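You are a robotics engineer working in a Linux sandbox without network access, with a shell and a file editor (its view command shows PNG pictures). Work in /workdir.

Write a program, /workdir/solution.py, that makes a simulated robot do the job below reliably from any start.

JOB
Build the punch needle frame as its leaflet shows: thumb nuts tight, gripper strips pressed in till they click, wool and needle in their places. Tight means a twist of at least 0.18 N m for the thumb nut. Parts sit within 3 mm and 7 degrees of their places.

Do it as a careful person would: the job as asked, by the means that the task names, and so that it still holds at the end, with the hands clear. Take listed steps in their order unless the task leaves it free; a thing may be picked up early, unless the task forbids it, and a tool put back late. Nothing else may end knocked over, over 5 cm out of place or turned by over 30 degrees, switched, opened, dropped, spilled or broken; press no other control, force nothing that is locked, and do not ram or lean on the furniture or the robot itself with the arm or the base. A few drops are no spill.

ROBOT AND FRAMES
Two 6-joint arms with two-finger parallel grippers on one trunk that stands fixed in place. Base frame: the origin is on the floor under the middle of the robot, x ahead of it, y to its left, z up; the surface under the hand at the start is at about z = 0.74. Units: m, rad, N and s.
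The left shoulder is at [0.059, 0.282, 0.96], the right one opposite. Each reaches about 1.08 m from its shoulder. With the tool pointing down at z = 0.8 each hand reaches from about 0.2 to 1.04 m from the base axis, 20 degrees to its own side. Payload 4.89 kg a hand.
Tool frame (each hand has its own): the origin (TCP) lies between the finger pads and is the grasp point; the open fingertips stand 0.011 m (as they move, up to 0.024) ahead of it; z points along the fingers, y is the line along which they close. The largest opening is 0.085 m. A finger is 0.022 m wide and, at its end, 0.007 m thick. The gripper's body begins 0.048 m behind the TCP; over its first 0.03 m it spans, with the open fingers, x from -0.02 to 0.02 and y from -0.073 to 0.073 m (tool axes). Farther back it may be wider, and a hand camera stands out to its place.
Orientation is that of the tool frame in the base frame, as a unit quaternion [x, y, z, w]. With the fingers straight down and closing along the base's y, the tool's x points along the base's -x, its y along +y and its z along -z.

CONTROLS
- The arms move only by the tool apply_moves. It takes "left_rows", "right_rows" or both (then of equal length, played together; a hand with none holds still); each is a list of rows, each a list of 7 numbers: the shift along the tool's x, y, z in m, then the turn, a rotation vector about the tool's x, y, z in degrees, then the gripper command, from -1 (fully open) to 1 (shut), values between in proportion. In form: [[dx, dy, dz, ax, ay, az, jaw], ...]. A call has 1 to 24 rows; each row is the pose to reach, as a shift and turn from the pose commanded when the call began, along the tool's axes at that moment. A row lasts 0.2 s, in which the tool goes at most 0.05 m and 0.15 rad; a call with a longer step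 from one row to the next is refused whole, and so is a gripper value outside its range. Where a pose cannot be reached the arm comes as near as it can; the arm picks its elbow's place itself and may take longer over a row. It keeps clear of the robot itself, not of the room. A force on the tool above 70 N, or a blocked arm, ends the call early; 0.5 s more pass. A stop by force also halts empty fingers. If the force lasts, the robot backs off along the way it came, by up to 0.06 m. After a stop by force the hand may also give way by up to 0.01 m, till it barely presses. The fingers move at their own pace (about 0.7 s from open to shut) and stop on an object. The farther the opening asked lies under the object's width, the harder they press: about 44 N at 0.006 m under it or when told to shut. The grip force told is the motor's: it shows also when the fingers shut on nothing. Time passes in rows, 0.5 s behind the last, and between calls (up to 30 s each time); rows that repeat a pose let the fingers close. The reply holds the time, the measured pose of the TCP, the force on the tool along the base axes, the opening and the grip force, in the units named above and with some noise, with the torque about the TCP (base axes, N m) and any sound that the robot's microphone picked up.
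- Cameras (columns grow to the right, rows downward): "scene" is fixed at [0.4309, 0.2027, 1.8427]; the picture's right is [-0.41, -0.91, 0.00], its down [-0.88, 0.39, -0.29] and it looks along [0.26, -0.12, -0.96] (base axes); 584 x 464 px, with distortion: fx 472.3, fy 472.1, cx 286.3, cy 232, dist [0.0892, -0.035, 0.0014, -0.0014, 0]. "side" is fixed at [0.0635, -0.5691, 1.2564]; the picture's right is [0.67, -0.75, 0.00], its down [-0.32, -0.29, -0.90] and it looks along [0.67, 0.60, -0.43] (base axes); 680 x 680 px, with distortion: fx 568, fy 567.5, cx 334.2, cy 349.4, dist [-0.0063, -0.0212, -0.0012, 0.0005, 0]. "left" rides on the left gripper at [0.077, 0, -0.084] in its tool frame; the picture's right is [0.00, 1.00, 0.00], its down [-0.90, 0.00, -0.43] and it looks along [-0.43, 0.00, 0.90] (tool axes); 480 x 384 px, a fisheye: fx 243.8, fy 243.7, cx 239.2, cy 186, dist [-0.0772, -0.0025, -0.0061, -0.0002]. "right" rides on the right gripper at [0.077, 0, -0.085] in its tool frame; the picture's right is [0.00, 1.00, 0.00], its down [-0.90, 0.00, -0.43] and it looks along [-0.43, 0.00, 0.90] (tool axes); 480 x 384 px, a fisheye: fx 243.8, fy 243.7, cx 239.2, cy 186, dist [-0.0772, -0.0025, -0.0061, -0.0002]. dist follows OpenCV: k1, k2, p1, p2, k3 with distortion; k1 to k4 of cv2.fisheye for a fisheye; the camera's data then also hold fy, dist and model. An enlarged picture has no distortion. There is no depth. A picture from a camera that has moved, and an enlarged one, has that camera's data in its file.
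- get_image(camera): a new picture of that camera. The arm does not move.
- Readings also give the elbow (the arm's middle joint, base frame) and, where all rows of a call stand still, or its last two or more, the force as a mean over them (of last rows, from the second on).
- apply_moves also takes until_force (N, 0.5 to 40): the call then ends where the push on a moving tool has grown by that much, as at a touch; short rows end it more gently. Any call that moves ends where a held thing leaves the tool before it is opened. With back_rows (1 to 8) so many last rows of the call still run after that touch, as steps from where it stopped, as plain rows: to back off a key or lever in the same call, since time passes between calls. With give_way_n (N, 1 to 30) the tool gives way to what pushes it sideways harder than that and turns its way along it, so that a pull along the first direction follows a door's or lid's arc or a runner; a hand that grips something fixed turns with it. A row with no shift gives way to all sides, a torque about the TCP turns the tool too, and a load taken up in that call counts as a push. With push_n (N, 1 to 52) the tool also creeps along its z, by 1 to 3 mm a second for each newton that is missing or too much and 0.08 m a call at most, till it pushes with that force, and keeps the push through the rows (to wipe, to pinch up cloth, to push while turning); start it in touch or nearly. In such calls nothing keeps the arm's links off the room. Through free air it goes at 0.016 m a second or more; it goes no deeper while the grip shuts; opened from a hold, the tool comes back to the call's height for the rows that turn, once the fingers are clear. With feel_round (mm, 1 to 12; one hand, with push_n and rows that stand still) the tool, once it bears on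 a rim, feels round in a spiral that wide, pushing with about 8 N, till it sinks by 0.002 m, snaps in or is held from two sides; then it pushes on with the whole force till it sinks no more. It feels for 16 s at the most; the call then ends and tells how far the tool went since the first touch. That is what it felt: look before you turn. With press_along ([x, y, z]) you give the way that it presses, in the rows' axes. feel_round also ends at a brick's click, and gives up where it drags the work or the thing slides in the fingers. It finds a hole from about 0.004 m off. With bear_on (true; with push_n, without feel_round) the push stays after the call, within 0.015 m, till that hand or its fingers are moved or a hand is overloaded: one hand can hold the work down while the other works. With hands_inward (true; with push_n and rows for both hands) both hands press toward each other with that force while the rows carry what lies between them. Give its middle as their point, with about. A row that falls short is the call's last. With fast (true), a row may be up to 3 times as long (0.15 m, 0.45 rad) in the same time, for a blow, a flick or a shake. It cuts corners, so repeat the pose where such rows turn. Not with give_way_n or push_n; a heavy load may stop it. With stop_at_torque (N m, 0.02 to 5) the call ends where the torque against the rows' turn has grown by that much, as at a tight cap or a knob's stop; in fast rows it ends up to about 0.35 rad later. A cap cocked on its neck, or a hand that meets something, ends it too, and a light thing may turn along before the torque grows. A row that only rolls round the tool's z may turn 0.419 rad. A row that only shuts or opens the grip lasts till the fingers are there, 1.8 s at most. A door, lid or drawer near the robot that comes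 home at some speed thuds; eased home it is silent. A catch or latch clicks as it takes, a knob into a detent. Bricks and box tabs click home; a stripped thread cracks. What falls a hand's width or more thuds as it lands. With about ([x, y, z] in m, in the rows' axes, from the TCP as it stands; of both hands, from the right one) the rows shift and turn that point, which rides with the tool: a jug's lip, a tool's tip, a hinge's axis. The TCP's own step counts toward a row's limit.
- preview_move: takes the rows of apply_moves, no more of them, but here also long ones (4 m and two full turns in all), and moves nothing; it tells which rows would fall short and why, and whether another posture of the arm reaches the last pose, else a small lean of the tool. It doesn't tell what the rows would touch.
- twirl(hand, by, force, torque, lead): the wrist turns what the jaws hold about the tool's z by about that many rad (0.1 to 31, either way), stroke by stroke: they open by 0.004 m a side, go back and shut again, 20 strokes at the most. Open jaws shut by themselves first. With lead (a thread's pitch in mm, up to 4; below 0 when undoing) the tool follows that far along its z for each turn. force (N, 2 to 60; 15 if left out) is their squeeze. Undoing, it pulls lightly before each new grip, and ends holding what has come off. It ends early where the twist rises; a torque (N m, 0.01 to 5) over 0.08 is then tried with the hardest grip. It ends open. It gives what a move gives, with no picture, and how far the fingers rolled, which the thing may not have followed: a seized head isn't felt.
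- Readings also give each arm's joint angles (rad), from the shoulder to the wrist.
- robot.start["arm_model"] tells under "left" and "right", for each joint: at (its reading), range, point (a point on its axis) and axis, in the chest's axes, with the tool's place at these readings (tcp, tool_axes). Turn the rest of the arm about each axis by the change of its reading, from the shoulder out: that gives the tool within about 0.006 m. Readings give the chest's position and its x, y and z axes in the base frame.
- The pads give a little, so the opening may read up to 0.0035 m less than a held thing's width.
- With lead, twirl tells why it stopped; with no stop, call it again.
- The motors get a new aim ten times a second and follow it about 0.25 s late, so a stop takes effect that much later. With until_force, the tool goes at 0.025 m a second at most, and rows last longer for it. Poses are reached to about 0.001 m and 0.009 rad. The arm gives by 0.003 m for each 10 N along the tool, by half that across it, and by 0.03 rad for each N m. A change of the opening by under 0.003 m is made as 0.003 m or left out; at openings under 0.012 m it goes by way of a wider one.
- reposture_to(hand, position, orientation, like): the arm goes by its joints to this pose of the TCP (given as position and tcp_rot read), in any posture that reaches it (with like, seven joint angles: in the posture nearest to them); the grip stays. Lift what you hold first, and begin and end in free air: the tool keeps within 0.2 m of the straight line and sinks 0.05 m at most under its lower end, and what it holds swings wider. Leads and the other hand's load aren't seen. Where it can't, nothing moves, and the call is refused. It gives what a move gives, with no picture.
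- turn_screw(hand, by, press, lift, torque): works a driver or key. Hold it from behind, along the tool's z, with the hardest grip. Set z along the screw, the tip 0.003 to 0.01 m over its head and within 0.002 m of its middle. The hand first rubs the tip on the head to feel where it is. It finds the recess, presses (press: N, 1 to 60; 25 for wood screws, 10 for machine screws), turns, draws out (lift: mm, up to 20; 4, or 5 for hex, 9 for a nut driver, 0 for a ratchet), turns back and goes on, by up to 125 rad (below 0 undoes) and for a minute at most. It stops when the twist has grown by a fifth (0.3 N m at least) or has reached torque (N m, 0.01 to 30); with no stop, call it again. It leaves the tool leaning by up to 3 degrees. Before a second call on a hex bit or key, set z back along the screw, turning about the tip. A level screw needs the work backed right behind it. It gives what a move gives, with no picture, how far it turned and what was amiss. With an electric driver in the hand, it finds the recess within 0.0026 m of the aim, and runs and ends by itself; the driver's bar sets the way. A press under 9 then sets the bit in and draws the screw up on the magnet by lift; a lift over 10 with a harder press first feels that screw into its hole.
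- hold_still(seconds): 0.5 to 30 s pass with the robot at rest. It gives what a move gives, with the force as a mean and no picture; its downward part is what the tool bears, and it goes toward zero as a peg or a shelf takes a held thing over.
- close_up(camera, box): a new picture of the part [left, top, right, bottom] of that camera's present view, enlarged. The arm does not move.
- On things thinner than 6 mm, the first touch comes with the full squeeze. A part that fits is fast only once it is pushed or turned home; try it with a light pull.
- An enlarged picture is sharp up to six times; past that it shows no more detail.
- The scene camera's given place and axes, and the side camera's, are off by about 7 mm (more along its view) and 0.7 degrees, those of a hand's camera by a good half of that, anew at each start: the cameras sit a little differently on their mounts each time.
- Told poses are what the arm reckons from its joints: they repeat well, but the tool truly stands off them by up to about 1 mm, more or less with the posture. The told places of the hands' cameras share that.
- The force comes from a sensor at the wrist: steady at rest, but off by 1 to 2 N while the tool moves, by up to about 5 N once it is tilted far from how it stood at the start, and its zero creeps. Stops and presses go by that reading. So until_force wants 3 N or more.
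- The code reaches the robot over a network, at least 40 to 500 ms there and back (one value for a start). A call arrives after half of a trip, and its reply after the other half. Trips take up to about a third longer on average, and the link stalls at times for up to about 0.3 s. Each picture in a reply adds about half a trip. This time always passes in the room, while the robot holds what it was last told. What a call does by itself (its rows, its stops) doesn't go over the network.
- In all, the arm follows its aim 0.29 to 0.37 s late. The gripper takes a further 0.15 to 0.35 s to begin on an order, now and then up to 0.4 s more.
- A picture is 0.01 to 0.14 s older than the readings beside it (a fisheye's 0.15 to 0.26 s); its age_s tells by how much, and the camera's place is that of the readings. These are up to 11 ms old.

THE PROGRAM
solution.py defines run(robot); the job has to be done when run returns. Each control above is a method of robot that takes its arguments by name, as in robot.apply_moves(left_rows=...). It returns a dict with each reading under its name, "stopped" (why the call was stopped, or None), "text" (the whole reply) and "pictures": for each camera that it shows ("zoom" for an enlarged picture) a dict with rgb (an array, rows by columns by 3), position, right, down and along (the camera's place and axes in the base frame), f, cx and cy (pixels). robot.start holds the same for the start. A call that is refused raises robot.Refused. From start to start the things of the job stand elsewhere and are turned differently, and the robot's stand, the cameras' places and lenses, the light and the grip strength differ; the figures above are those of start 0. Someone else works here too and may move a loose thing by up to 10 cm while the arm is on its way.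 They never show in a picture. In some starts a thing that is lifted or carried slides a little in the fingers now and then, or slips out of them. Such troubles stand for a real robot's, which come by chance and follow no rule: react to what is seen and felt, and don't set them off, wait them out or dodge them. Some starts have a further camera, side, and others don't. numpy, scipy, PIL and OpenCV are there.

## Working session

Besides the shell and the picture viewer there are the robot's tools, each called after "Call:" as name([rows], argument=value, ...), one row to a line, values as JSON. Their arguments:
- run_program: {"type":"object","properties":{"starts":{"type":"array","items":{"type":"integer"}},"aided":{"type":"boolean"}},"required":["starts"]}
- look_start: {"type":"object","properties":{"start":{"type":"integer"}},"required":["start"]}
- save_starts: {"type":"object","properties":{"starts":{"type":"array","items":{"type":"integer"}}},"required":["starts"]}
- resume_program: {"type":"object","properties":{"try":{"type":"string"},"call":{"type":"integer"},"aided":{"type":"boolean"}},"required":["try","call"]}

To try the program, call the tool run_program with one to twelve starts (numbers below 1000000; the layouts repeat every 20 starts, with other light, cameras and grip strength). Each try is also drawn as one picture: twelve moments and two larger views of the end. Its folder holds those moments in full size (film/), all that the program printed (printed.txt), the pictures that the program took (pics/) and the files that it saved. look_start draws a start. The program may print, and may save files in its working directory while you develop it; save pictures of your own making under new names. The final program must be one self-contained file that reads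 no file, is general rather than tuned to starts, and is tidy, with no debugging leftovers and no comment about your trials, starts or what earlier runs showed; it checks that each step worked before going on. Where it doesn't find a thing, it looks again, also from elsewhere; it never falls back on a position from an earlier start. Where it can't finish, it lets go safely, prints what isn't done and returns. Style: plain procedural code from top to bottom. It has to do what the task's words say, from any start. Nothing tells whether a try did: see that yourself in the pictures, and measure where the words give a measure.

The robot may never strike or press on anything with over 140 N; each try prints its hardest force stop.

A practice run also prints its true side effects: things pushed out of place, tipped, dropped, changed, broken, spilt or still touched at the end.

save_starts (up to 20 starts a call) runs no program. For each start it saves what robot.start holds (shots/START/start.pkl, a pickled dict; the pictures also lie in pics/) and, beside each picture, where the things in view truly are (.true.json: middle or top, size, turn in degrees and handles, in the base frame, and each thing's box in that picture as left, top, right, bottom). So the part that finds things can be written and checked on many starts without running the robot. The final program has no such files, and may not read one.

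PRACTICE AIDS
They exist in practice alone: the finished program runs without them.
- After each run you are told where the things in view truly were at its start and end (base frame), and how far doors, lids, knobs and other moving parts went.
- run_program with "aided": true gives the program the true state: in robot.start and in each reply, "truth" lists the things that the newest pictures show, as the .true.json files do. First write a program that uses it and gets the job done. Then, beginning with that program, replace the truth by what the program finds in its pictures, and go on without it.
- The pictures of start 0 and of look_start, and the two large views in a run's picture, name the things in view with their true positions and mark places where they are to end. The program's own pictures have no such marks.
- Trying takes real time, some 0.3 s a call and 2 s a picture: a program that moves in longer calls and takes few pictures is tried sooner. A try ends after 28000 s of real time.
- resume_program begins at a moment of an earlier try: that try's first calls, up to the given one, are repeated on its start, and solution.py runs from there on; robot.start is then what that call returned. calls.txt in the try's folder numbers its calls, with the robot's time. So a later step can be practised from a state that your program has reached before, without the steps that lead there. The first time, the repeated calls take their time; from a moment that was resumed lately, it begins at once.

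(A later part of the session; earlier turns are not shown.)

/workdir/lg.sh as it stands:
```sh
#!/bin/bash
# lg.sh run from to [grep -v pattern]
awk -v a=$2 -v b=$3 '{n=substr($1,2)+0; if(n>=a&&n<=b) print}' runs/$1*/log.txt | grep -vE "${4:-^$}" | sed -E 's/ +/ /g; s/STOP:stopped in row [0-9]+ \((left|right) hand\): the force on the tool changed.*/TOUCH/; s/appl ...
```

Call:
run_program(starts=[112,113,114,115,116,117,118,119,120,121,122,123])

```text
start 112: the program ran to its end; ended at 1889 s after 860 calls; force stops 0; side effects: none; picture: runs/028_start112/film.png
truly, at the start (base frame, m): frame base middle [0.801, 0.206, 0.763], turned -88.0 degrees; frame leg middle [0.607, -0.198, 0.813], turned -91.0 degrees; frame leg middle [0.679, -0.199, 0.813], turned -91.0 degrees; frame leg middle [0.751, -0.2, 0.813], turned -91.0 degrees; frame leg middle [0.823, -0.201, 0.813], turned -91.0 degrees; long rail middle [0.725, 0.618, 0.756], turned 2.0 degrees; long rail middle [0.728, 0.56, 0.756], turned 2.0 degrees; short rail middle [0.73, 0.502, 0.756], turned 2.0 degrees; short rail middle [0.733, 0.445, 0.756], turned 2.0 degrees; wool spindle middle [0.817, -0.101, 0.791], turned -91.0 degrees; rug wool cake middle [0.61, 0.09, 0.767], turned -90.0 degrees; rug needle middle [0.816, -0.146, 0.809], turned -91.0 degrees; thumb nut middle [0.61, 0.345, 0.754], turned -90.0 degrees; thumb nut middle [0.624, 0.302, 0.754], turned -8.0 degrees; thumb nut middle [0.593, 0.186, 0.754], turned -156.0 degrees; thumb nut middle [0.553, 0.326, 0.748], turned -129.0 degrees
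truly, at the end (base frame, m): frame base middle [0.8, 0.206, 0.763], turned -89.0 degrees; frame leg middle [0.717, 0.12, 0.809], turned -90.0 degrees; frame leg middle [0.712, 0.351, 0.809], turned -91.0 degrees; frame leg middle [0.887, 0.125, 0.809], turned -91.0 degrees; frame leg middle [0.882, 0.355, 0.809], turned -1.0 degrees; long rail middle [0.714, 0.235, 0.849], turned -89.0 degrees; long rail middle [0.884, 0.241, 0.849], turned -88.0 degrees; short rail middle [0.796, 0.353, 0.849], turned 2.0 degrees; short rail middle [0.802, 0.123, 0.849], turned 2.0 degrees; wool spindle middle [0.863, 0.072, 0.787], turned -89.0 degrees; rug wool cake middle [0.863, 0.073, 0.785], turned -149.0 degrees; rug needle middle [0.743, 0.069, 0.809], turned -29.0 degrees; thumb nut middle [0.712, 0.351, 0.867], turned -107.0 degrees; thumb nut middle [0.882, 0.355, 0.867], turned 1.0 degrees; thumb nut middle [0.887, 0.125, 0.867], turned -174.0 degrees; thumb nut middle [0.717, 0.12, 0.867], turned -178.0 degrees
[859] DONE 19 4022s

start 113: the program ran to its end; ended at 2051 s after 858 calls; force stops 0; side effects: none; picture: runs/028_start113/film.png
truly, at the start (base frame, m): frame base middle [0.787, 0.218, 0.763], turned -91.0 degrees; frame leg middle [0.657, -0.194, 0.813], turned -91.0 degrees; frame leg middle [0.729, -0.195, 0.813], turned -91.0 degrees; frame leg middle [0.801, -0.195, 0.813], turned -91.0 degrees; frame leg middle [0.873, -0.196, 0.813], turned -91.0 degrees; long rail middle [0.718, 0.645, 0.756], turned -2.0 degrees; long rail middle [0.716, 0.587, 0.756], turned -2.0 degrees; short rail middle [0.713, 0.529, 0.756], turned -2.0 degrees; short rail middle [0.711, 0.471, 0.756], turned -2.0 degrees; wool spindle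 middle [0.866, -0.096, 0.791], turned -91.0 degrees; rug wool cake middle [0.6, 0.068, 0.767], turned -70.0 degrees; rug needle middle [0.866, -0.141, 0.809], turned -91.0 degrees; thumb nut middle [0.613, 0.349, 0.754], turned 103.0 degrees; thumb nut middle [0.609, 0.28, 0.754], turned -90.0 degrees; thumb nut middle [0.609, 0.222, 0.754], turned -90.0 degrees; thumb nut middle [0.608, 0.164, 0.754], turned -90.0 degrees
truly, at the end (base frame, m): frame base middle [0.787, 0.218, 0.763], turned -91.0 degrees; frame leg middle [0.701, 0.135, 0.809], turned -92.0 degrees; frame leg middle [0.704, 0.366, 0.809], turned -93.0 degrees; frame leg middle [0.871, 0.134, 0.809], turned -93.0 degrees; frame leg middle [0.874, 0.364, 0.809], turned 177.0 degrees; long rail middle [0.703, 0.25, 0.849], turned -91.0 degrees; long rail middle [0.873, 0.25, 0.849], turned -90.0 degrees; short rail middle [0.789, 0.365, 0.849], turned 0.0 degrees; short rail middle [0.787, 0.135, 0.849], turned 0.0 degrees; wool spindle middle [0.847, 0.083, 0.788], turned -58.0 degrees; rug wool cake middle [0.847, 0.084, 0.785], turned -134.0 degrees; rug needle middle [0.726, 0.083, 0.809], turned -121.0 degrees; thumb nut middle [0.874, 0.364, 0.867], turned -4.0 degrees; thumb nut middle [0.704, 0.366, 0.867], turned -110.0 degrees; thumb nut middle [0.701, 0.135, 0.867], turned -111.0 degrees; thumb nut middle [0.871, 0.134, 0.867], turned -111.0 degrees
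[857] DONE 19 4190s

start 114: the program ran to its end; ended at 3298 s after 1386 calls; force stops 0; side effects: none; picture: runs/028_start114/film.png
truly, at the start (base frame, m): frame base middle [0.856, 0.161, 0.763], turned -91.0 degrees; frame leg middle [0.674, -0.284, 0.813], turned -80.0 degrees; frame leg middle [0.745, -0.272, 0.813], turned -80.0 degrees; frame leg middle [0.816, -0.259, 0.813], turned -80.0 degrees; frame leg middle [0.886, -0.247, 0.813], turned -80.0 degrees; long rail middle [0.746, 0.59, 0.756], turned 1.0 degrees; long rail middle [0.747, 0.532, 0.756], turned 1.0 degrees; short rail middle [0.748, 0.474, 0.756], turned 1.0 degrees; short rail middle [0.749, 0.416, 0.756], turned 1.0 degrees; wool spindle middle [0.862, -0.15, 0.791], turned -80.0 degrees; rug wool cake middle [0.665, 0.038, 0.767], turned -92.0 degrees; rug needle middle [0.869, -0.194, 0.809], turned -80.0 degrees; thumb nut middle [0.618, 0.295, 0.748], turned 72.0 degrees; thumb nut middle [0.673, 0.235, 0.754], turned -92.0 degrees; thumb nut middle [0.671, 0.177, 0.754], turned -92.0 degrees; thumb nut middle [0.669, 0.119, 0.754], turned -92.0 degrees
truly, at the end (base frame, m): frame base middle [0.856, 0.161, 0.763], turned -91.0 degrees; frame leg middle [0.77, 0.078, 0.809], turned -90.0 degrees; frame leg middle [0.773, 0.308, 0.809], turned -1.0 degrees; frame leg middle [0.941, 0.077, 0.809], turned -1.0 degrees; frame leg middle [0.943, 0.307, 0.809], turned 0.0 degrees; long rail middle [0.77, 0.193, 0.849], turned -91.0 degrees; long rail middle [0.942, 0.192, 0.849], turned -90.0 degrees; short rail middle [0.858, 0.309, 0.849], turned 0.0 degrees; short rail middle [0.87, 0.076, 0.822], turned 0.0 degrees; wool spindle middle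 [0.914, 0.025, 0.787], turned -31.0 degrees; rug wool cake middle [0.665, 0.038, 0.767], turned -92.0 degrees; rug needle middle [0.869, -0.194, 0.809], turned -80.0 degrees; thumb nut middle [0.618, 0.295, 0.748], turned 72.0 degrees; thumb nut middle [0.673, 0.235, 0.754], turned -92.0 degrees; thumb nut middle [0.671, 0.177, 0.754], turned -92.0 degrees; thumb nut middle [0.669, 0.119, 0.754], turned -92.0 degrees
[298] Setback: the short rail does not sit in its place.
[441] Setback: the short rail does not go in.
[543] Setback: the short rail does not go in.
[689] Setback: no short rail was found.
[800] Setback: no short rail was found.
[926] Setback: no short rail was found.
[1039] Setback: no short rail was found.
[1154] Setback: no short rail was found.
[1269] Setback: no short rail was found.
[1375] Setback: no short rail was found.
[1385] LEFT ['short rail']
[1385] DONE 8 5399s

start 115: the program ran to its end; ended at 2337 s after 923 calls; force stops 0; side effects: none; picture: runs/028_start115/film.png
truly, at the start (base frame, m): frame base middle [0.644, 0.106, 0.763], turned -90.0 degrees; frame leg middle [0.47, -0.303, 0.813], turned -90.0 degrees; frame leg middle [0.542, -0.302, 0.813], turned -90.0 degrees; frame leg middle [0.614, -0.302, 0.813], turned -90.0 degrees; frame leg middle [0.686, -0.302, 0.813], turned -90.0 degrees; long rail middle [0.592, 0.545, 0.756], turned 5.0 degrees; long rail middle [0.597, 0.487, 0.756], turned 5.0 degrees; short rail middle [0.602, 0.429, 0.756], turned 5.0 degrees; short rail middle [0.607, 0.371, 0.756], turned 5.0 degrees; wool spindle middle [0.678, -0.202, 0.791], turned -90.0 degrees; rug wool cake middle [0.433, -0.009, 0.767], turned -92.0 degrees; rug needle middle [0.678, -0.247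, 0.809], turned -90.0 degrees; thumb nut middle [0.44, 0.246, 0.754], turned -92.0 degrees; thumb nut middle [0.439, 0.188, 0.754], turned -92.0 degrees; thumb nut middle [0.437, 0.13, 0.754], turned -92.0 degrees; thumb nut middle [0.437, 0.05, 0.754], turned -23.0 degrees
truly, at the end (base frame, m): frame base middle [0.644, 0.106, 0.763], turned -90.0 degrees; frame leg middle [0.559, 0.023, 0.809], turned -92.0 degrees; frame leg middle [0.559, 0.253, 0.809], turned -2.0 degrees; frame leg middle [0.729, 0.023, 0.809], turned -92.0 degrees; frame leg middle [0.729, 0.253, 0.809], turned -2.0 degrees; long rail middle [0.559, 0.138, 0.849], turned -90.0 degrees; long rail middle [0.729, 0.138, 0.849], turned -90.0 degrees; short rail middle [0.644, 0.253, 0.849], turned 0.0 degrees; short rail middle [0.644, 0.023, 0.849], turned 0.0 degrees; wool spindle middle [0.704, -0.029, 0.787], turned -60.0 degrees; rug wool cake middle [0.704, -0.03, 0.785], turned -158.0 degrees; rug needle middle [0.584, -0.029, 0.809], turned -121.0 degrees; thumb nut middle [0.729, 0.253, 0.867], turned -110.0 degrees; thumb nut middle [0.559, 0.253, 0.867], turned -112.0 degrees; thumb nut middle [0.559, 0.023, 0.867], turned -111.0 degrees; thumb nut middle [0.729, 0.023, 0.867], turned -71.0 degrees
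[150] Setback: the leg does not sit in its place.
[305] Setback: the short rail has slipped out.
[659] Setback: the fingers met something on their way to the long strip.
[817] Setback: the short strip has slipped out.
[922] DONE 19 4414s

start 116: the program ran to its end; ended at 2122 s after 900 calls; force stops 0; side effects: none; picture: runs/028_start116/film.png
truly, at the start (base frame, m): frame base middle [0.682, 0.21, 0.763], turned -90.0 degrees; frame leg middle [0.524, -0.195, 0.813], turned -90.0 degrees; frame leg middle [0.596, -0.195, 0.813], turned -90.0 degrees; frame leg middle [0.668, -0.195, 0.813], turned -90.0 degrees; frame leg middle [0.74, -0.195, 0.813], turned -90.0 degrees; long rail middle [0.615, 0.651, 0.756], turned -6.0 degrees; long rail middle [0.61, 0.593, 0.756], turned -6.0 degrees; short rail middle [0.604, 0.535, 0.756], turned -6.0 degrees; short rail middle [0.598, 0.478, 0.756], turned -6.0 degrees; wool spindle middle [0.732, -0.095, 0.791], turned -90.0 degrees; rug wool cake middle [0.487, 0.087, 0.767], turned -91.0 degrees; rug needle middle [0.732, -0.14, 0.809], turned -90.0 degrees; thumb nut middle [0.491, 0.342, 0.754], turned -91.0 degrees; thumb nut middle [0.49, 0.284, 0.754], turned -91.0 degrees; thumb nut middle [0.489, 0.226, 0.754], turned -91.0 degrees; thumb nut middle [0.49, 0.18, 0.754], turned 144.0 degrees
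truly, at the end (base frame, m): frame base middle [0.682, 0.21, 0.763], turned -90.0 degrees; frame leg middle [0.597, 0.127, 0.809], turned -92.0 degrees; frame leg middle [0.597, 0.358, 0.809], turned -92.0 degrees; frame leg middle [0.767, 0.127, 0.809], turned -92.0 degrees; frame leg middle [0.767, 0.357, 0.809], turned -2.0 degrees; long rail middle [0.596, 0.243, 0.849], turned -90.0 degrees; long rail middle [0.768, 0.243, 0.849], turned -90.0 degrees; short rail middle [0.682, 0.358, 0.849], turned 0.0 degrees; short rail middle [0.681, 0.128, 0.849], turned 0.0 degrees; wool spindle middle [0.741, 0.075, 0.787], turned -60.0 degrees; rug wool cake middle [0.742, 0.075, 0.785], turned -157.0 degrees; rug needle middle [0.622, 0.075, 0.809], turned -99.0 degrees; thumb nut middle [0.767, 0.357, 0.867], turned -171.0 degrees; thumb nut middle [0.597, 0.358, 0.867], turned -110.0 degrees; thumb nut middle [0.597, 0.127, 0.867], turned -140.0 degrees; thumb nut middle [0.767, 0.127, 0.867], turned -178.0 degrees
[899] DONE 19 4240s

start 117: the program ran to its end; ended at 2019 s after 831 calls; force stops 0; side effects: none; picture: runs/028_start117/film.png
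truly, at the start (base frame, m): frame base middle [0.638, 0.158, 0.763], turned -89.0 degrees; frame leg middle [0.465, -0.249, 0.813], turned -89.0 degrees; frame leg middle [0.537, -0.248, 0.813], turned -89.0 degrees; frame leg middle [0.609, -0.246, 0.813], turned -89.0 degrees; frame leg middle [0.681, -0.245, 0.813], turned -89.0 degrees; long rail middle [0.59, 0.611, 0.756], turned -12.0 degrees; long rail middle [0.578, 0.555, 0.756], turned -12.0 degrees; short rail middle [0.486, 0.507, 0.756], turned 167.0 degrees; short rail middle [0.553, 0.442, 0.756], turned -12.0 degrees; wool spindle middle [0.671, -0.145, 0.791], turned -89.0 degrees; rug wool cake middle [0.455, 0.032, 0.767], turned -88.0 degrees; rug needle middle [0.672, -0.19, 0.809], turned -89.0 degrees; thumb nut middle [0.446, 0.287, 0.754], turned -88.0 degrees; thumb nut middle [0.448, 0.229, 0.754], turned -88.0 degrees; thumb nut middle [0.45, 0.171, 0.754], turned -88.0 degrees; thumb nut middle [0.452, 0.113, 0.754], turned -88.0 degrees
truly, at the end (base frame, m): frame base middle [0.637, 0.157, 0.763], turned -89.0 degrees; frame leg middle [0.553, 0.072, 0.809], turned -91.0 degrees; frame leg middle [0.549, 0.303, 0.809], turned -1.0 degrees; frame leg middle [0.723, 0.076, 0.809], turned -91.0 degrees; frame leg middle [0.719, 0.306, 0.809], turned -1.0 degrees; long rail middle [0.551, 0.187, 0.849], turned -89.0 degrees; long rail middle [0.722, 0.191, 0.849], turned -89.0 degrees; short rail middle [0.635, 0.305, 0.849], turned -179.0 degrees; short rail middle [0.638, 0.075, 0.849], turned 1.0 degrees; wool spindle middle [0.699, 0.024, 0.787], turned -59.0 degrees; rug wool cake middle [0.7, 0.024, 0.785], turned -147.0 degrees; rug needle middle [0.58, 0.021, 0.809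], turned -98.0 degrees; thumb nut middle [0.719, 0.306, 0.867], turned -105.0 degrees; thumb nut middle [0.549, 0.303, 0.867], turned -106.0 degrees; thumb nut middle [0.553, 0.072, 0.867], turned -131.0 degrees; thumb nut middle [0.723, 0.076, 0.867], turned -102.0 degrees
[282] Setback: the fingers met something on their way to the short rail.
[830] DONE 19 4007s

start 118: the program ran to its end; ended at 2238 s after 892 calls; force stops 0; side effects: none; picture: runs/028_start118/film.png
truly, at the start (base frame, m): frame base middle [0.749, 0.114, 0.763], turned -90.0 degrees; frame leg middle [0.595, -0.296, 0.813], turned -89.0 degrees; frame leg middle [0.667, -0.295, 0.813], turned -89.0 degrees; frame leg middle [0.739, -0.294, 0.813], turned -89.0 degrees; frame leg middle [0.811, -0.292, 0.813], turned -89.0 degrees; long rail middle [0.712, 0.536, 0.756], turned -9.0 degrees; long rail middle [0.703, 0.478, 0.756], turned -9.0 degrees; short rail middle [0.694, 0.421, 0.756], turned -9.0 degrees; short rail middle [0.685, 0.364, 0.756], turned -9.0 degrees; wool spindle middle [0.801, -0.192, 0.791], turned -89.0 degrees; rug wool cake middle [0.553, -0.004, 0.767], turned -91.0 degrees; rug needle middle [0.802, -0.237, 0.809], turned -89.0 degrees; thumb nut middle [0.558, 0.265, 0.754], turned 11.0 degrees; thumb nut middle [0.558, 0.193, 0.754], turned -91.0 degrees; thumb nut middle [0.547, 0.15, 0.754], turned 81.0 degrees; thumb nut middle [0.555, 0.077, 0.754], turned -91.0 degrees
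truly, at the end (base frame, m): frame base middle [0.749, 0.114, 0.763], turned -90.0 degrees; frame leg middle [0.664, 0.031, 0.809], turned -91.0 degrees; frame leg middle [0.663, 0.261, 0.809], turned -92.0 degrees; frame leg middle [0.834, 0.031, 0.809], turned -92.0 degrees; frame leg middle [0.833, 0.261, 0.809], turned -1.0 degrees; long rail middle [0.663, 0.145, 0.849], turned -90.0 degrees; long rail middle [0.834, 0.147, 0.849], turned -90.0 degrees; short rail middle [0.748, 0.261, 0.849], turned 0.0 degrees; short rail middle [0.749, 0.031, 0.849], turned 0.0 degrees; wool spindle middle [0.809, -0.021, 0.787], turned -119.0 degrees; rug wool cake middle [0.81, -0.019, 0.785], turned -150.0 degrees; rug needle middle [0.689, -0.021, 0.809], turned -119.0 degrees; thumb nut middle [0.833, 0.261, 0.867], turned 86.0 degrees; thumb nut middle [0.663, 0.261, 0.867], turned -140.0 degrees; thumb nut middle [0.664, 0.031, 0.867], turned 28.0 degrees; thumb nut middle [0.834, 0.031, 0.867], turned -107.0 degrees
[308] Setback: the fingers missed the short rail.
[891] DONE 19 4502s

start 119: the program ran to its end; ended at 2092 s after 933 calls; force stops 0; side effects: none; picture: runs/028_start119/film.png
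truly, at the start (base frame, m): frame base middle [0.804, 0.163, 0.763], turned -89.0 degrees; frame leg middle [0.635, -0.238, 0.813], turned -93.0 degrees; frame leg middle [0.707, -0.242, 0.813], turned -93.0 degrees; frame leg middle [0.779, -0.245, 0.813], turned -93.0 degrees; frame leg middle [0.851, -0.249, 0.813], turned -93.0 degrees; long rail middle [0.779, 0.597, 0.756], turned -2.0 degrees; long rail middle [0.777, 0.539, 0.756], turned -2.0 degrees; short rail middle [0.775, 0.481, 0.756], turned -2.0 degrees; short rail middle [0.774, 0.423, 0.756], turned -2.0 degrees; wool spindle middle [0.848, -0.149, 0.791], turned -93.0 degrees; rug wool cake middle [0.59, 0.046, 0.767], turned 41.0 degrees; rug needle middle [0.845, -0.193, 0.809], turned -93.0 degrees; thumb nut middle [0.56, 0.246, 0.748], turned -25.0 degrees; thumb nut middle [0.616, 0.246, 0.754], turned -95.0 degrees; thumb nut middle [0.62, 0.202, 0.754], turned 96.0 degrees; thumb nut middle [0.601, 0.305, 0.754], turned 70.0 degrees
truly, at the end (base frame, m): frame base middle [0.805, 0.163, 0.763], turned -90.0 degrees; frame leg middle [0.72, 0.079, 0.809], turned -92.0 degrees; frame leg middle [0.719, 0.31, 0.809], turned -92.0 degrees; frame leg middle [0.89, 0.081, 0.809], turned -91.0 degrees; frame leg middle [0.889, 0.311, 0.809], turned 178.0 degrees; long rail middle [0.719, 0.194, 0.849], turned -90.0 degrees; long rail middle [0.89, 0.196, 0.849], turned -90.0 degrees; short rail middle [0.803, 0.31, 0.849], turned 0.0 degrees; short rail middle [0.804, 0.08, 0.849], turned 0.0 degrees; wool spindle middle [0.865, 0.029, 0.787], turned 92.0 degrees; rug wool cake middle [0.866, 0.028, 0.785], turned -17.0 degrees; rug needle middle [0.746, 0.028, 0.809], turned -123.0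 degrees; thumb nut middle [0.72, 0.079, 0.867], turned -74.0 degrees; thumb nut middle [0.889, 0.311, 0.867], turned -83.0 degrees; thumb nut middle [0.89, 0.081, 0.867], turned 70.0 degrees; thumb nut middle [0.719, 0.31, 0.867], turned 53.0 degrees
[484] Setback: the base did not show where it was.
[932] DONE 19 4324s

start 120: the program ran to its end; ended at 2007 s after 925 calls; force stops 0; side effects: none; picture: runs/028_start120/film.png
truly, at the start (base frame, m): frame base middle [0.799, 0.06, 0.763], turned -88.0 degrees; frame leg middle [0.61, -0.349, 0.813], turned -90.0 degrees; frame leg middle [0.682, -0.349, 0.813], turned -90.0 degrees; frame leg middle [0.754, -0.348, 0.813], turned -90.0 degrees; frame leg middle [0.826, -0.348, 0.813], turned -90.0 degrees; long rail middle [0.754, 0.491, 0.756], turned -11.0 degrees; long rail middle [0.743, 0.434, 0.756], turned -11.0 degrees; short rail middle [0.721, 0.389, 0.756], turned 166.0 degrees; short rail middle [0.721, 0.321, 0.756], turned -11.0 degrees; wool spindle middle [0.818, -0.248, 0.791], turned -90.0 degrees; rug wool cake middle [0.609, -0.042, 0.767], turned -59.0 degrees; rug needle middle [0.818, -0.293, 0.809], turned -90.0 degrees; thumb nut middle [0.623, 0.197, 0.754], turned -94.0 degrees; thumb nut middle [0.561, 0.1, 0.748], turned 41.0 degrees; thumb nut middle [0.638, 0.106, 0.754], turned 159.0 degrees; thumb nut middle [0.612, 0.024, 0.754], turned -94.0 degrees
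truly, at the end (base frame, m): frame base middle [0.798, 0.062, 0.763], turned -88.0 degrees; frame leg middle [0.716, -0.025, 0.809], turned -90.0 degrees; frame leg middle [0.707, 0.205, 0.809], turned -90.0 degrees; frame leg middle [0.886, -0.018, 0.809], turned -89.0 degrees; frame leg middle [0.876, 0.212, 0.809], turned 1.0 degrees; long rail middle [0.712, 0.089, 0.849], turned -87.0 degrees; long rail middle [0.882, 0.098, 0.849], turned -87.0 degrees; short rail middle [0.792, 0.208, 0.849], turned -177.0 degrees; short rail middle [0.802, -0.021, 0.849], turned 3.0 degrees; wool spindle middle [0.863, -0.071, 0.787], turned -147.0 degrees; rug wool cake middle [0.863, -0.07, 0.785], turned -177.0 degrees; rug needle middle [0.744, -0.076, 0.809], turned -117.0 degrees; thumb nut middle [0.876, 0.212, 0.867], turned -167.0 degrees; thumb nut middle [0.707, 0.205, 0.867], turned 24.0 degrees; thumb nut middle [0.886, -0.018, 0.867], turned 109.0 degrees; thumb nut middle [0.716, -0.025, 0.867], turned -111.0 degrees
[552] Setback: the fingers met something on their way to the nut.
[748] Setback: the right hand did not get through: it fell short.
[924] DONE 19 4382s

start 121: the program ran to its end; ended at 2215 s after 883 calls; force stops 0; side effects: none; picture: runs/028_start121/film.png
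truly, at the start (base frame, m): frame base middle [0.757, 0.162, 0.763], turned -91.0 degrees; frame leg middle [0.595, -0.271, 0.813], turned -83.0 degrees; frame leg middle [0.667, -0.262, 0.813], turned -83.0 degrees; frame leg middle [0.738, -0.253, 0.813], turned -83.0 degrees; frame leg middle [0.81, -0.245, 0.813], turned -83.0 degrees; long rail middle [0.721, 0.601, 0.756], turned -10.0 degrees; long rail middle [0.711, 0.544, 0.756], turned -10.0 degrees; short rail middle [0.701, 0.487, 0.756], turned -10.0 degrees; short rail middle [0.691, 0.43, 0.756], turned -10.0 degrees; wool spindle middle [0.79, -0.146, 0.791], turned -83.0 degrees; rug wool cake middle [0.543, 0.056, 0.767], turned -98.0 degrees; rug needle middle [0.795, -0.191, 0.809], turned -83.0 degrees; thumb nut middle [0.565, 0.325, 0.754], turned 10.0 degrees; thumb nut middle [0.564, 0.262, 0.754], turned -10.0 degrees; thumb nut middle [0.587, 0.21, 0.754], turned 118.0 degrees; thumb nut middle [0.555, 0.136, 0.754], turned -98.0 degrees
truly, at the end (base frame, m): frame base middle [0.757, 0.162, 0.763], turned -91.0 degrees; frame leg middle [0.67, 0.08, 0.809], turned -93.0 degrees; frame leg middle [0.674, 0.31, 0.809], turned -1.0 degrees; frame leg middle [0.841, 0.077, 0.809], turned -93.0 degrees; frame leg middle [0.843, 0.307, 0.809], turned -2.0 degrees; long rail middle [0.672, 0.195, 0.849], turned -91.0 degrees; long rail middle [0.842, 0.193, 0.849], turned -91.0 degrees; short rail middle [0.758, 0.309, 0.849], turned -1.0 degrees; short rail middle [0.755, 0.079, 0.849], turned -1.0 degrees; wool spindle middle [0.815, 0.026, 0.787], turned -117.0 degrees; rug wool cake middle [0.815, 0.025, 0.785], turned -159.0 degrees; rug needle middle [0.695, 0.027, 0.809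], turned -121.0 degrees; thumb nut middle [0.674, 0.31, 0.867], turned -10.0 degrees; thumb nut middle [0.67, 0.08, 0.867], turned -63.0 degrees; thumb nut middle [0.843, 0.307, 0.867], turned 96.0 degrees; thumb nut middle [0.841, 0.077, 0.867], turned -88.0 degrees
[86] Setback: the left hand did not get through: it fell short.
[344] Setback: the fingers missed the short rail.
[882] DONE 19 4353s

start 122: the program ran to its end; ended at 1871 s after 816 calls; force stops 0; side effects: none; picture: runs/028_start122/film.png
truly, at the start (base frame, m): frame base middle [0.749, 0.208, 0.763], turned -93.0 degrees; frame leg middle [0.574, -0.195, 0.813], turned -90.0 degrees; frame leg middle [0.646, -0.195, 0.813], turned -90.0 degrees; frame leg middle [0.718, -0.195, 0.813], turned -90.0 degrees; frame leg middle [0.79, -0.195, 0.813], turned -90.0 degrees; long rail middle [0.708, 0.662, 0.756], turned -12.0 degrees; long rail middle [0.696, 0.605, 0.756], turned -12.0 degrees; short rail middle [0.684, 0.548, 0.756], turned -12.0 degrees; short rail middle [0.697, 0.484, 0.756], turned -15.0 degrees; wool spindle middle [0.782, -0.095, 0.791], turned -90.0 degrees; rug wool cake middle [0.551, 0.092, 0.767], turned -87.0 degrees; rug needle middle [0.782, -0.14, 0.809], turned -90.0 degrees; thumb nut middle [0.548, 0.345, 0.754], turned 141.0 degrees; thumb nut middle [0.539, 0.288, 0.754], turned -87.0 degrees; thumb nut middle [0.534, 0.245, 0.754], turned -166.0 degrees; thumb nut middle [0.546, 0.172, 0.754], turned -87.0 degrees
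truly, at the end (base frame, m): frame base middle [0.748, 0.208, 0.763], turned -94.0 degrees; frame leg middle [0.658, 0.13, 0.809], turned -96.0 degrees; frame leg middle [0.672, 0.36, 0.809], turned -94.0 degrees; frame leg middle [0.828, 0.12, 0.809], turned -95.0 degrees; frame leg middle [0.843, 0.349, 0.809], turned -4.0 degrees; long rail middle [0.665, 0.246, 0.849], turned -94.0 degrees; long rail middle [0.836, 0.236, 0.849], turned -94.0 degrees; short rail middle [0.758, 0.356, 0.849], turned -4.0 degrees; short rail middle [0.744, 0.125, 0.849], turned -3.0 degrees; wool spindle middle [0.799, 0.069, 0.787], turned -34.0 degrees; rug wool cake middle [0.799, 0.071, 0.785], turned -150.0 degrees; rug needle middle [0.68, 0.077, 0.809], turned -2.0 degrees; thumb nut middle [0.843, 0.349, 0.867], turned 119.0 degrees; thumb nut middle [0.672, 0.36, 0.867], turned -164.0 degrees; thumb nut middle [0.658, 0.13, 0.867], turned 171.0 degrees; thumb nut middle [0.828, 0.12, 0.867], turned -106.0 degrees
[815] DONE 19 3725s

start 123: the program ran to its end; ended at 1767 s after 808 calls; force stops 0; side effects: none; picture: runs/028_start123/film.png
truly, at the start (base frame, m): frame base middle [0.664, 0.203, 0.763], turned -90.0 degrees; frame leg middle [0.495, -0.211, 0.813], turned -87.0 degrees; frame leg middle [0.567, -0.208, 0.813], turned -87.0 degrees; frame leg middle [0.638, -0.205, 0.813], turned -87.0 degrees; frame leg middle [0.71, -0.202, 0.813], turned -87.0 degrees; long rail middle [0.623, 0.611, 0.756], turned 1.0 degrees; long rail middle [0.624, 0.553, 0.756], turned 1.0 degrees; short rail middle [0.625, 0.495, 0.756], turned 1.0 degrees; short rail middle [0.657, 0.441, 0.756], turned 0.0 degrees; wool spindle middle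 [0.698, -0.102, 0.791], turned -87.0 degrees; rug wool cake middle [0.466, 0.085, 0.767], turned -92.0 degrees; rug needle middle [0.7, -0.147, 0.809], turned -87.0 degrees; thumb nut middle [0.472, 0.34, 0.754], turned -92.0 degrees; thumb nut middle [0.471, 0.282, 0.754], turned -92.0 degrees; thumb nut middle [0.489, 0.234, 0.754], turned -135.0 degrees; thumb nut middle [0.484, 0.155, 0.754], turned 98.0 degrees
truly, at the end (base frame, m): frame base middle [0.662, 0.202, 0.763], turned -90.0 degrees; frame leg middle [0.577, 0.12, 0.809], turned -92.0 degrees; frame leg middle [0.578, 0.349, 0.809], turned -92.0 degrees; frame leg middle [0.747, 0.119, 0.809], turned -91.0 degrees; frame leg middle [0.748, 0.348, 0.809], turned -2.0 degrees; long rail middle [0.577, 0.234, 0.849], turned -91.0 degrees; long rail middle [0.748, 0.234, 0.849], turned -90.0 degrees; short rail middle [0.663, 0.35, 0.849], turned 0.0 degrees; short rail middle [0.663, 0.119, 0.849], turned 0.0 degrees; wool spindle middle [0.721, 0.066, 0.787], turned -60.0 degrees; rug wool cake middle [0.722, 0.067, 0.785], turned -152.0 degrees; rug needle middle [0.601, 0.067, 0.809], turned -93.0 degrees; thumb nut middle [0.748, 0.348, 0.867], turned -112.0 degrees; thumb nut middle [0.578, 0.349, 0.867], turned -112.0 degrees; thumb nut middle [0.577, 0.12, 0.867], turned 173.0 degrees; thumb nut middle [0.747, 0.119, 0.867], turned 80.0 degrees
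[807] DONE 19 3718s
```

```bash
cd /workdir; W=170 ./lg.sh 028_start114 215 445 "trim|relocate" | cut -c1-175 | head -150
```

```text
[217] . left {'until_force': 5.0} p [682. 531.8 772.4] F [-0.1, -0.2, 0.3] M [0.01, -0.04, 0.01] w 41.9 g 0 
[218] closed w 30.1 g 35 [-0.7, -0.1, 0.4]
[219] . left {'until_force': 8} p [681.8 532.2 821.7] F [0.4, -0.3, -1.5] M [0.03, 0.09, 0.01] w 30.1 g 34 
[220] fit check_grip long rail 0.89 d [-1.2 0.6 -0. ] [0 0 1] at [748.1 534. 795.6] 
[223] fit check_grip long rail 0.93 d [-0.5 -0.3 -0. ] [0 0 3] at [940.2 192.4 892.3] 
[224] fit check_base base 0.76 d [-0.3 0.4 0.2] [ 0 0 -2] at [855.3 161.5 764.2] 
[228] . left {'until_force': 5.0} p [941.1 258.9 865.2] F [0.5, 0.4, 1.6] M [0.13, -0.02, 0.03] w 30.1 g 34 TOUCH
[229] fit check_grip long rail 0.81 d [ 0.1 -0.3 -0. ] [0 0 1] at [940.4 192.5 838.6] 
[229] lower long rail 0.5 -> 0.5
[236] fit check_base base 0.82 d [ 0.6 -0.3 0.2] [ 0 0 -4] at [856. 161.2 764.2] 
[236] fit confirm long rail 0.88 d [-0.9 1.1 -0.1] [0 0 0] at [940.5 193. 838.6] 
[236] confirm long rail True [1.4 0.1 0.5]
[236] CHECKPOINT 6 764s
[236] == 6 long rail
[240] fit examine long rail 0.87 d [-0.6 0.5 -0.3] [0 0 0] at [746.2 590.7 745.3] 
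[240] plan long rail left cost 0.09 lean 0 open 42 grasp [-0. 0. 30.4] 1s
[243] fit take_hold long rail 0.98 d [ 0.5 -0.1 -0.2] [0 0 0] at [746.7 590.6 745.8] 
[246] . left {'until_force': 5.0} p [746.6 590.1 776. ] F [0.0, 0.1, 0.3] M [-0.02, -0.03, 0.02] w 41.6 g 0 
[247] closed w 30.1 g 34 [-0.3, -0.1, 0.5]
[248] . left {'until_force': 8} p [746.4 590. 825.8] F [0.5, 0.4, -0.9] M [-0.07, 0.04, -0.01] w 30.1 g 35 
[249] fit check_grip long rail 0.86 d [-0.1 0.9 -0. ] [0 0 1] at [746.5 591.1 795.4] 
[252] fit check_grip long rail 0.86 d [-0.6 -0.4 -0. ] [0 0 1] at [770.8 194.4 893.1] 
[253] fit check_base base 0.84 d [ 0.1 -0.2 0.2] [0 0 0] at [856.1 161. 764.2] 
[257] . left {'until_force': 5.0} p [772.1 195.2 869.1] F [0.2, 0.1, 1.7] M [0.01, 0.0, 0.02] w 30.1 g 34 TOUCH
[258] fit check_grip long rail 0.95 d [-0.2 -0.1 -0. ] [0 0 0] at [772.4 194.3 838.8] 
[258] lower long rail 0.3 -> 0.2
[265] fit check_base base 0.86 d [ 0.3 -0.2 0.3] [0 0 2] at [856.4 160.8 764.3] 
[265] fit confirm long rail 0.81 d [-0.5 1.3 0.3] [0 0 2] at [771.3 195.1 839.1] 
[265] confirm long rail True [1.4 0.3 1.7]
[265] CHECKPOINT 7 839s
[265] == 7 short rail
[269] fit examine short rail 0.92 d [1.2 1. 0.4] [ 0 0 -3] at [749. 417.3 746.4] 
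[269] plan short rail left cost 0.00 lean 0 open 42 grasp [-0. 0. 30.4] 1s
[272] fit take_hold short rail 0.99 d [ 0.3 -0.4 -0.1] [0 0 0] at [749.3 416.9 745.9] 
[276] . left {'until_force': 5.0} p [749.1 416.9 775.5] F [0.2, 0.0, 0.1] M [-0.01, 0.0, 0.01] w 41.6 g 0 
[277] closed w 30.1 g 34 [0.6, 0.1, 0.5]
[278] . left {'until_force': 8} p [749. 416.8 825.5] F [0.6, 0.1, -0.7] M [-0.03, 0.08, 0.01] w 30.1 g 34 
[279] fit check_grip short rail 0.18 d [-0. 0.3 0. ] [0 0 0] at [749.1 416.9 795.1] 
[279] fit check_grip short rail 0.43 d [-8.8 0.6 -3.1] [ 0 -4 3] at [757.9 417.4 798.2] 
[279] fit check_grip short rail 0.41 d [-8.7 0.8 -4.5] [ 0 -25 0] at [758. 417.5 799.6] 
[282] fit check_grip short rail 0.41 d [-0. 0.4 0. ] [0 0 0] at [855.8 78.5 882.3] 
[282] fit check_grip short rail 0.61 d [-1.8 0.5 1.7] [ 0 -56 2] at [858.1 78.5 880.7] 
[283] fit check_base base 0.77 d [ 1.1 1. -0.1] [0 0 3] at [857.5 161.8 763.9] 
[287] . left {'until_force': 5.0} p [847.5 77.5 861.5] F [0.5, -0.1, 2.0] M [0.0, -0.07, 0.02] w 30.1 g 35 
[288] fit check_grip short rail 0.32 d [0.4 0.1 0. ] [0 0 0] at [856.5 78.8 831.9] 
[288] fit check_grip short rail 0.59 d [-1.2 -0.7 -6.1] [ -1 -323 7] at [861.6 77.9 838.4] 
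[289] . left {'push_n': 10, 'feel_round': 3} p [845.6 74.4 809.7] F [3.2, 0.4, 7.1] M [-0.09, 0.19, 0.02] w 30.1 g 34 the left tool went since the first touch: [-0.0016, 
[291] . left {'until_force': 5.0} p [844.6 74.5 809.4] F [0.7, -0.1, 4.7] M [-0.08, 0.04, 0.0] w 30.1 g 35 
[292] fit check_grip short rail 0.44 d [ 0.3 -0.1 0. ] [0 0 0] at [858.5 74.7 786.4] 
[292] fit check_grip short rail 0.53 d [-0.6 -0.4 3.1] [ 0 -60 2] at [859.7 74.4 783.4] 
[292] lower short rail -6.5 -> -20.9
[298] fit check_base base 0.75 d [-0.4 -0.6 0.4] [ 0 0 -5] at [857.1 161.2 764.4] 
[298] fit confirm short rail 0.39 d [ 1.5 -0.5 0. ] [ 0 0 -52] at [857.5 77.7 838.9] 
[298] fit confirm short rail 0.45 d [2.3 7.3 4.1] [-41 -54 -83] at [858.8 85. 843. ] 
[298] ! the short rail does not sit in its place
[298] confirm short rail False [ 1.6 0. 52.5]
[298] Setback: the short rail does not sit in its place.
[300] fit check_base base 0.70 d [-0.7 0.3 0.3] [0 1 1] at [856.4 161.5 764.3] 
[308] == 7 short rail
[312] fit examine short rail 0.17 d [-0.8 0.3 -0.2] [ 0 0 -17] at [856.7 78. 838.7] 
[312] fit examine short rail 0.20 d [-1.3 -0.2 -3.9] [ -2 15 -13] at [856.1 77.4 835. ] 
[326] fit examine short rail 0.16 d [-1.5 -0.6 0. ] [ 0 0 -27] at [916.6 63.3 818.6] 
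[326] fit examine short rail 0.24 d [-2.6 -0.7 -0.4] [-17 -30 -25] at [915.4 63.2 818.3] 
[332] fit examine short rail 0.29 d [1.6 1.5 0.2] [ 0 0 25] at [888.8 58.1 779.2] 
[332] fit examine short rail 0.34 d [2.3 5.5 3.4] [-85 14 78] at [890. 62.1 783.2] 
[340] fit examine short rail 0.23 d [-3.3 -1.6 -0. ] [ 0 0 -5] at [853.6 66.6 808.2] 
[340] fit examine short rail 0.32 d [ 0.3 1.5 -7. ] [ -46 -47 -249] at [854.8 69.6 801.6] 
[347] fit examine short rail 0.06 d [-1.1 -0. -0.2] [ 0 0 -29] at [996.5 211.4 754.8] 
[347] fit examine short rail 0.14 d [ 6.6 -3.8 6.1] [-12 -95 20] at [1004.2 207.1 760.2] 
[354] fit examine short rail 0.19 d [-8.5 -4. -0.7] [ 0 0 -23] at [830.1 70. 822.7] 
[354] fit examine short rail 0.24 d [11.4 -0.2 3.3] [-26 -53 26] at [850.5 73.7 827. ] 
[362] fit examine short rail 0.12 d [-0.9 0.5 0. ] [ 0 0 -19] at [859.7 72.1 805.7] 
[362] fit examine short rail 0.13 d [-0.9 -0.7 1.3] [ 2 4 -39] at [859.7 70.9 807. ] 
[366] fit examine short rail 0.88 d [ 0.2 0.7 -0.3] [0 0 0] at [748.5 474.7 745.6] 
[366] plan short rail left cost 0.01 lean 0 open 42 grasp [-0. 0. 30.4] 0s
[369] fit take_hold short rail 0.98 d [ 0.2 0.2 -0.1] [0 0 2] at [748.6 474.8 745.9] 
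[372] . left {'until_force': 5.0} p [748.8 475.1 776.2] F [0.0, 0.8, 0.2] M [-0.12, -0.04, 0.02] w 42.2 g 0 
[373] closed w 30.1 g 35 [-0.3, 0.5, 0.3]
[374] . left {'until_force': 8} p [748.9 474.9 826.2] F [0.2, 0.2, -1.5] M [-0.03, -0.01, -0.02] w 30.1 g 34 
[375] fit check_grip short rail 0.94 d [0.1 0.7 0. ] [0 0 1] at [748.9 475.6 795.8] 
[378] fit check_grip short rail 0.98 d [-0.1 0.2 0. ] [0 0 0] at [856.1 78.6 884.1] 
[379] fit check_base base 0.78 d [ 1.2 0.1 -0. ] [0 0 1] at [857.6 161.6 764. ] 
[381] . left {} p [856.2 77.7 899.7] F [-1.2, 0.0, 9.4] M [-0.05, -0.16, 0.03] w 30.1 g 34 
[382] . left {} p [856.5 77.6 899.5] F [-1.0, 0.9, 15.4] M [-0.02, 0.0, 0.01] w 30.1 g 34 
[383] . left {'until_force': 5.0} p [856.2 77.5 899.5] F [-0.7, 0.3, 1.7] M [-0.06, -0.21, 0.0] w 30.1 g 35 TOUCH
[384] fit check_grip short rail 0.47 d [0.2 0.1 0. ] [0 0 1] at [856.1 78.6 869.1] 
[384] fit check_grip short rail 0.88 d [-0.1 -0.1 -0.1] [ 0 -72 2] at [856.9 78.5 869.2] 
[385] . left {'push_n': 10, 'feel_round': 3} p [854.3 77.7 887.4] F [-0.8, 0.7, 1.4] M [-0.08, -0.13, 0.0] w 30.1 g 34 STOP:stopped in row 5 (left hand): it sank and bear
[386] . left {'until_force': 5.0} p [854.4 77.7 887.5] F [-0.7, 0.5, 1.6] M [-0.07, -0.15, 0.01] w 30.1 g 34 TOUCH
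[387] fit check_grip short rail 0.65 d [-0.3 -0.2 -0. ] [0 0 0] at [855.4 78.5 857.3] 
[387] fit check_grip short rail 0.77 d [-1.8 -0.1 -3. ] [ 0 -36 1] at [857.6 78.3 860.3] 
[388] . left {'push_n': 10, 'feel_round': 3} p [849.8 78.4 885.8] F [-1.2, 1.2, 8.1] M [0.03, 0.06, 0.1] w 30.1 g 34 the left tool went since the first touch: [-0.0045, 0
[390] . left {'until_force': 5.0} p [849.6 78.5 885.8] F [-0.9, 0.8, 0.9] M [-0.04, -0.07, -0.03] w 30.1 g 34 TOUCH
[391] fit check_grip short rail 0.78 d [ 0.1 0.3 -0. ] [0 0 1] at [852.4 79.5 858.5] 
[392] . left {'push_n': 10, 'feel_round': 3} p [851.7 79.4 885.6] F [-3.4, -0.6, 8.7] M [0.02, 0.09, -0.22] w 30.1 g 35 the left tool went since the first touch: [0.0016,
[394] . left {'until_force': 5.0} p [852.4 80. 886.2] F [-2.3, -0.5, 3.3] M [-0.07, 0.04, 0.06] w 30.1 g 34 TOUCH
[395] fit check_grip short rail 0.83 d [ 0.2 -0.2 -0. ] [0 0 0] at [855.1 80.7 859. ] 
[395] lower short rail 31.2 -> 31.2
[396] . left {'until_force': 8} p [852.7 80.4 900.6] F [0.3, 0.4, -0.9] M [-0.06, 0.01, -0.01] w 30.1 g 34 
[398] fit check_grip short rail 0.58 d [-0.1 0.1 0. ] [0 0 0] at [857.3 80.3 881.7] 
[398] fit check_grip short rail 0.97 d [2.3 0.1 0.2] [ 0 -97 -3] at [856. 80.4 881.8] 
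[399] fit check_base base 0.96 d [-1.1 0.2 0.3] [0 0 0] at [856.5 161.7 764.3] 
[403] . left {'until_force': 5.0} p [853.1 77.9 885. ] F [-0.5, -0.2, 1.4] M [0.02, 0.05, 0.02] w 30.1 g 34 TOUCH
[404] fit check_grip short rail 0.57 d [0.5 0.1 0. ] [0 0 0] at [849.8 78.9 857.9] 
[404] fit check_grip short rail 0.78 d [1.3 0. 0.3] [ 0 -24 3] at [848.7 78.9 857.8] 
[405] . left {'push_n': 10, 'feel_round': 3} p [853.5 77.1 884.1] F [-0.4, 1.9, 7.2] M [0.04, 0.14, -0.2] w 30.1 g 35 the left tool went since the first touch: [-0.0007, 
[407] . left {'until_force': 5.0} p [854.1 76.5 884.5] F [-1.0, 0.3, 1.0] M [0.06, -0.06, -0.05] w 30.1 g 34 TOUCH
[408] fit check_grip short rail 0.80 d [-0.2 -0.3 0. ] [0 0 0] at [849.7 77.2 857.3] 
[408] lower short rail 23.5 -> 24.5
[409] . left {'until_force': 8} p [852.4 76.7 900.9] F [0.7, -0.4, -0.9] M [0.06, 0.08, -0.03] w 30.1 g 34 
[412] fit check_grip short rail 0.65 d [-0.2 -0.2 0. ] [0 0 0] at [855.7 78.5 884.1] 
[412] fit check_grip short rail 0.80 d [-1.9 -0. 0.2] [ 0 -29 -1] at [853.6 78.5 883.5] 
[413] fit check_base base 0.37 d [-0.1 -0.9 0.2] [ 0 0 -4] at [856.4 160.9 764.2] 
[419] fit check_grip short rail 0.82 d [-0. -0. 0.] [0 0 0] at [855.7 78.8 882.3] 
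[420] fit check_base base 0.36 d [-0.4 -0.6 0.3] [ 0 0 -2] at [856.2 161.2 764.3] 
[426] fit check_grip short rail 0.87 d [-0. 0.1 0. ] [0 0 0] at [855.4 78.9 882. ] 
[427] fit check_base base 0.58 d [ 4.4 -0.9 0.5] [0 0 3] at [860.9 160.8 764.5] 
[430] . left {} p [851.6 78.1 895.6] F [1.7, 2.0, 8.5] M [-0.03, -0.31, -0.04] w 30.1 g 34 
[431] . left {'until_force': 5.0} p [850.6 78.2 896. ] F [-0.3, 0.8, 1.6] M [-0.06, -0.23, 0.02] w 30.1 g 35 TOUCH
[432] fit check_grip short rail 0.58 d [ 0.3 0. -0. ] [0 0 0] at [855.4 77.7 868.6] 
[432] fit check_grip short rail 0.98 d [-0.2 -0.1 -1.1] [ 0 49 -2] at [855.4 77.8 869.7] 
[433] . left {'push_n': 10, 'feel_round': 3} p [841.1 79.8 881.9] F [3.6, -2.7, 6.7] M [-0.07, 0.1, 0.11] w 30.1 g 34 the left tool went since the first touch: [-0.0092, 
[435] . left {'until_force': 5.0} p [841.3 80.5 881.7] F [2.5, -0.8, 1.7] M [-0.11, -0.1, 0.03] w 30.1 g 34 TOUCH
[436] fit check_grip short rail 0.38 d [ 0.2 0.3 -0. ] [0 0 1] at [846. 79.6 855.4] 
[436] fit check_grip short rail 0.79 d [-0.5 0.2 -4.7] [ 0 42 -1] at [844.6 79.7 859.8] 
[437] . left {'push_n': 10, 'feel_round': 3} p [839.8 79.2 880.8] F [4.5, -0.8, 6.8] M [-0.12, -0.12, 0.21] w 30.1 g 34 the left tool went since the first touch: [-0.0013
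[439] . left {'until_force': 5.0} p [839.9 79.5 880.9] F [4.0, -0.7, 1.7] M [-0.12, -0.1, 0.0] w 30.1 g 34 TOUCH
[440] fit check_grip short rail 0.78 d [ 0.2 -0.2 -0. ] [0 0 0] at [843.4 78.9 859.1] 
[440] lower short rail 29.8 -> 28.5
[441] . left {'until_force': 8} p [839.4 79.8 895. ] F [2.6, 0.8, -1.3] M [-0.08, -0.22, -0.02] w 30.1 g 34 
[441] ! the short rail does not go in
[441] Setback: the short rail does not go in.
[445] fit check_base base 0.76 d [-4.8 0.7 0.4] [0 0 2] at [856.1 161.5 764.4] 
```

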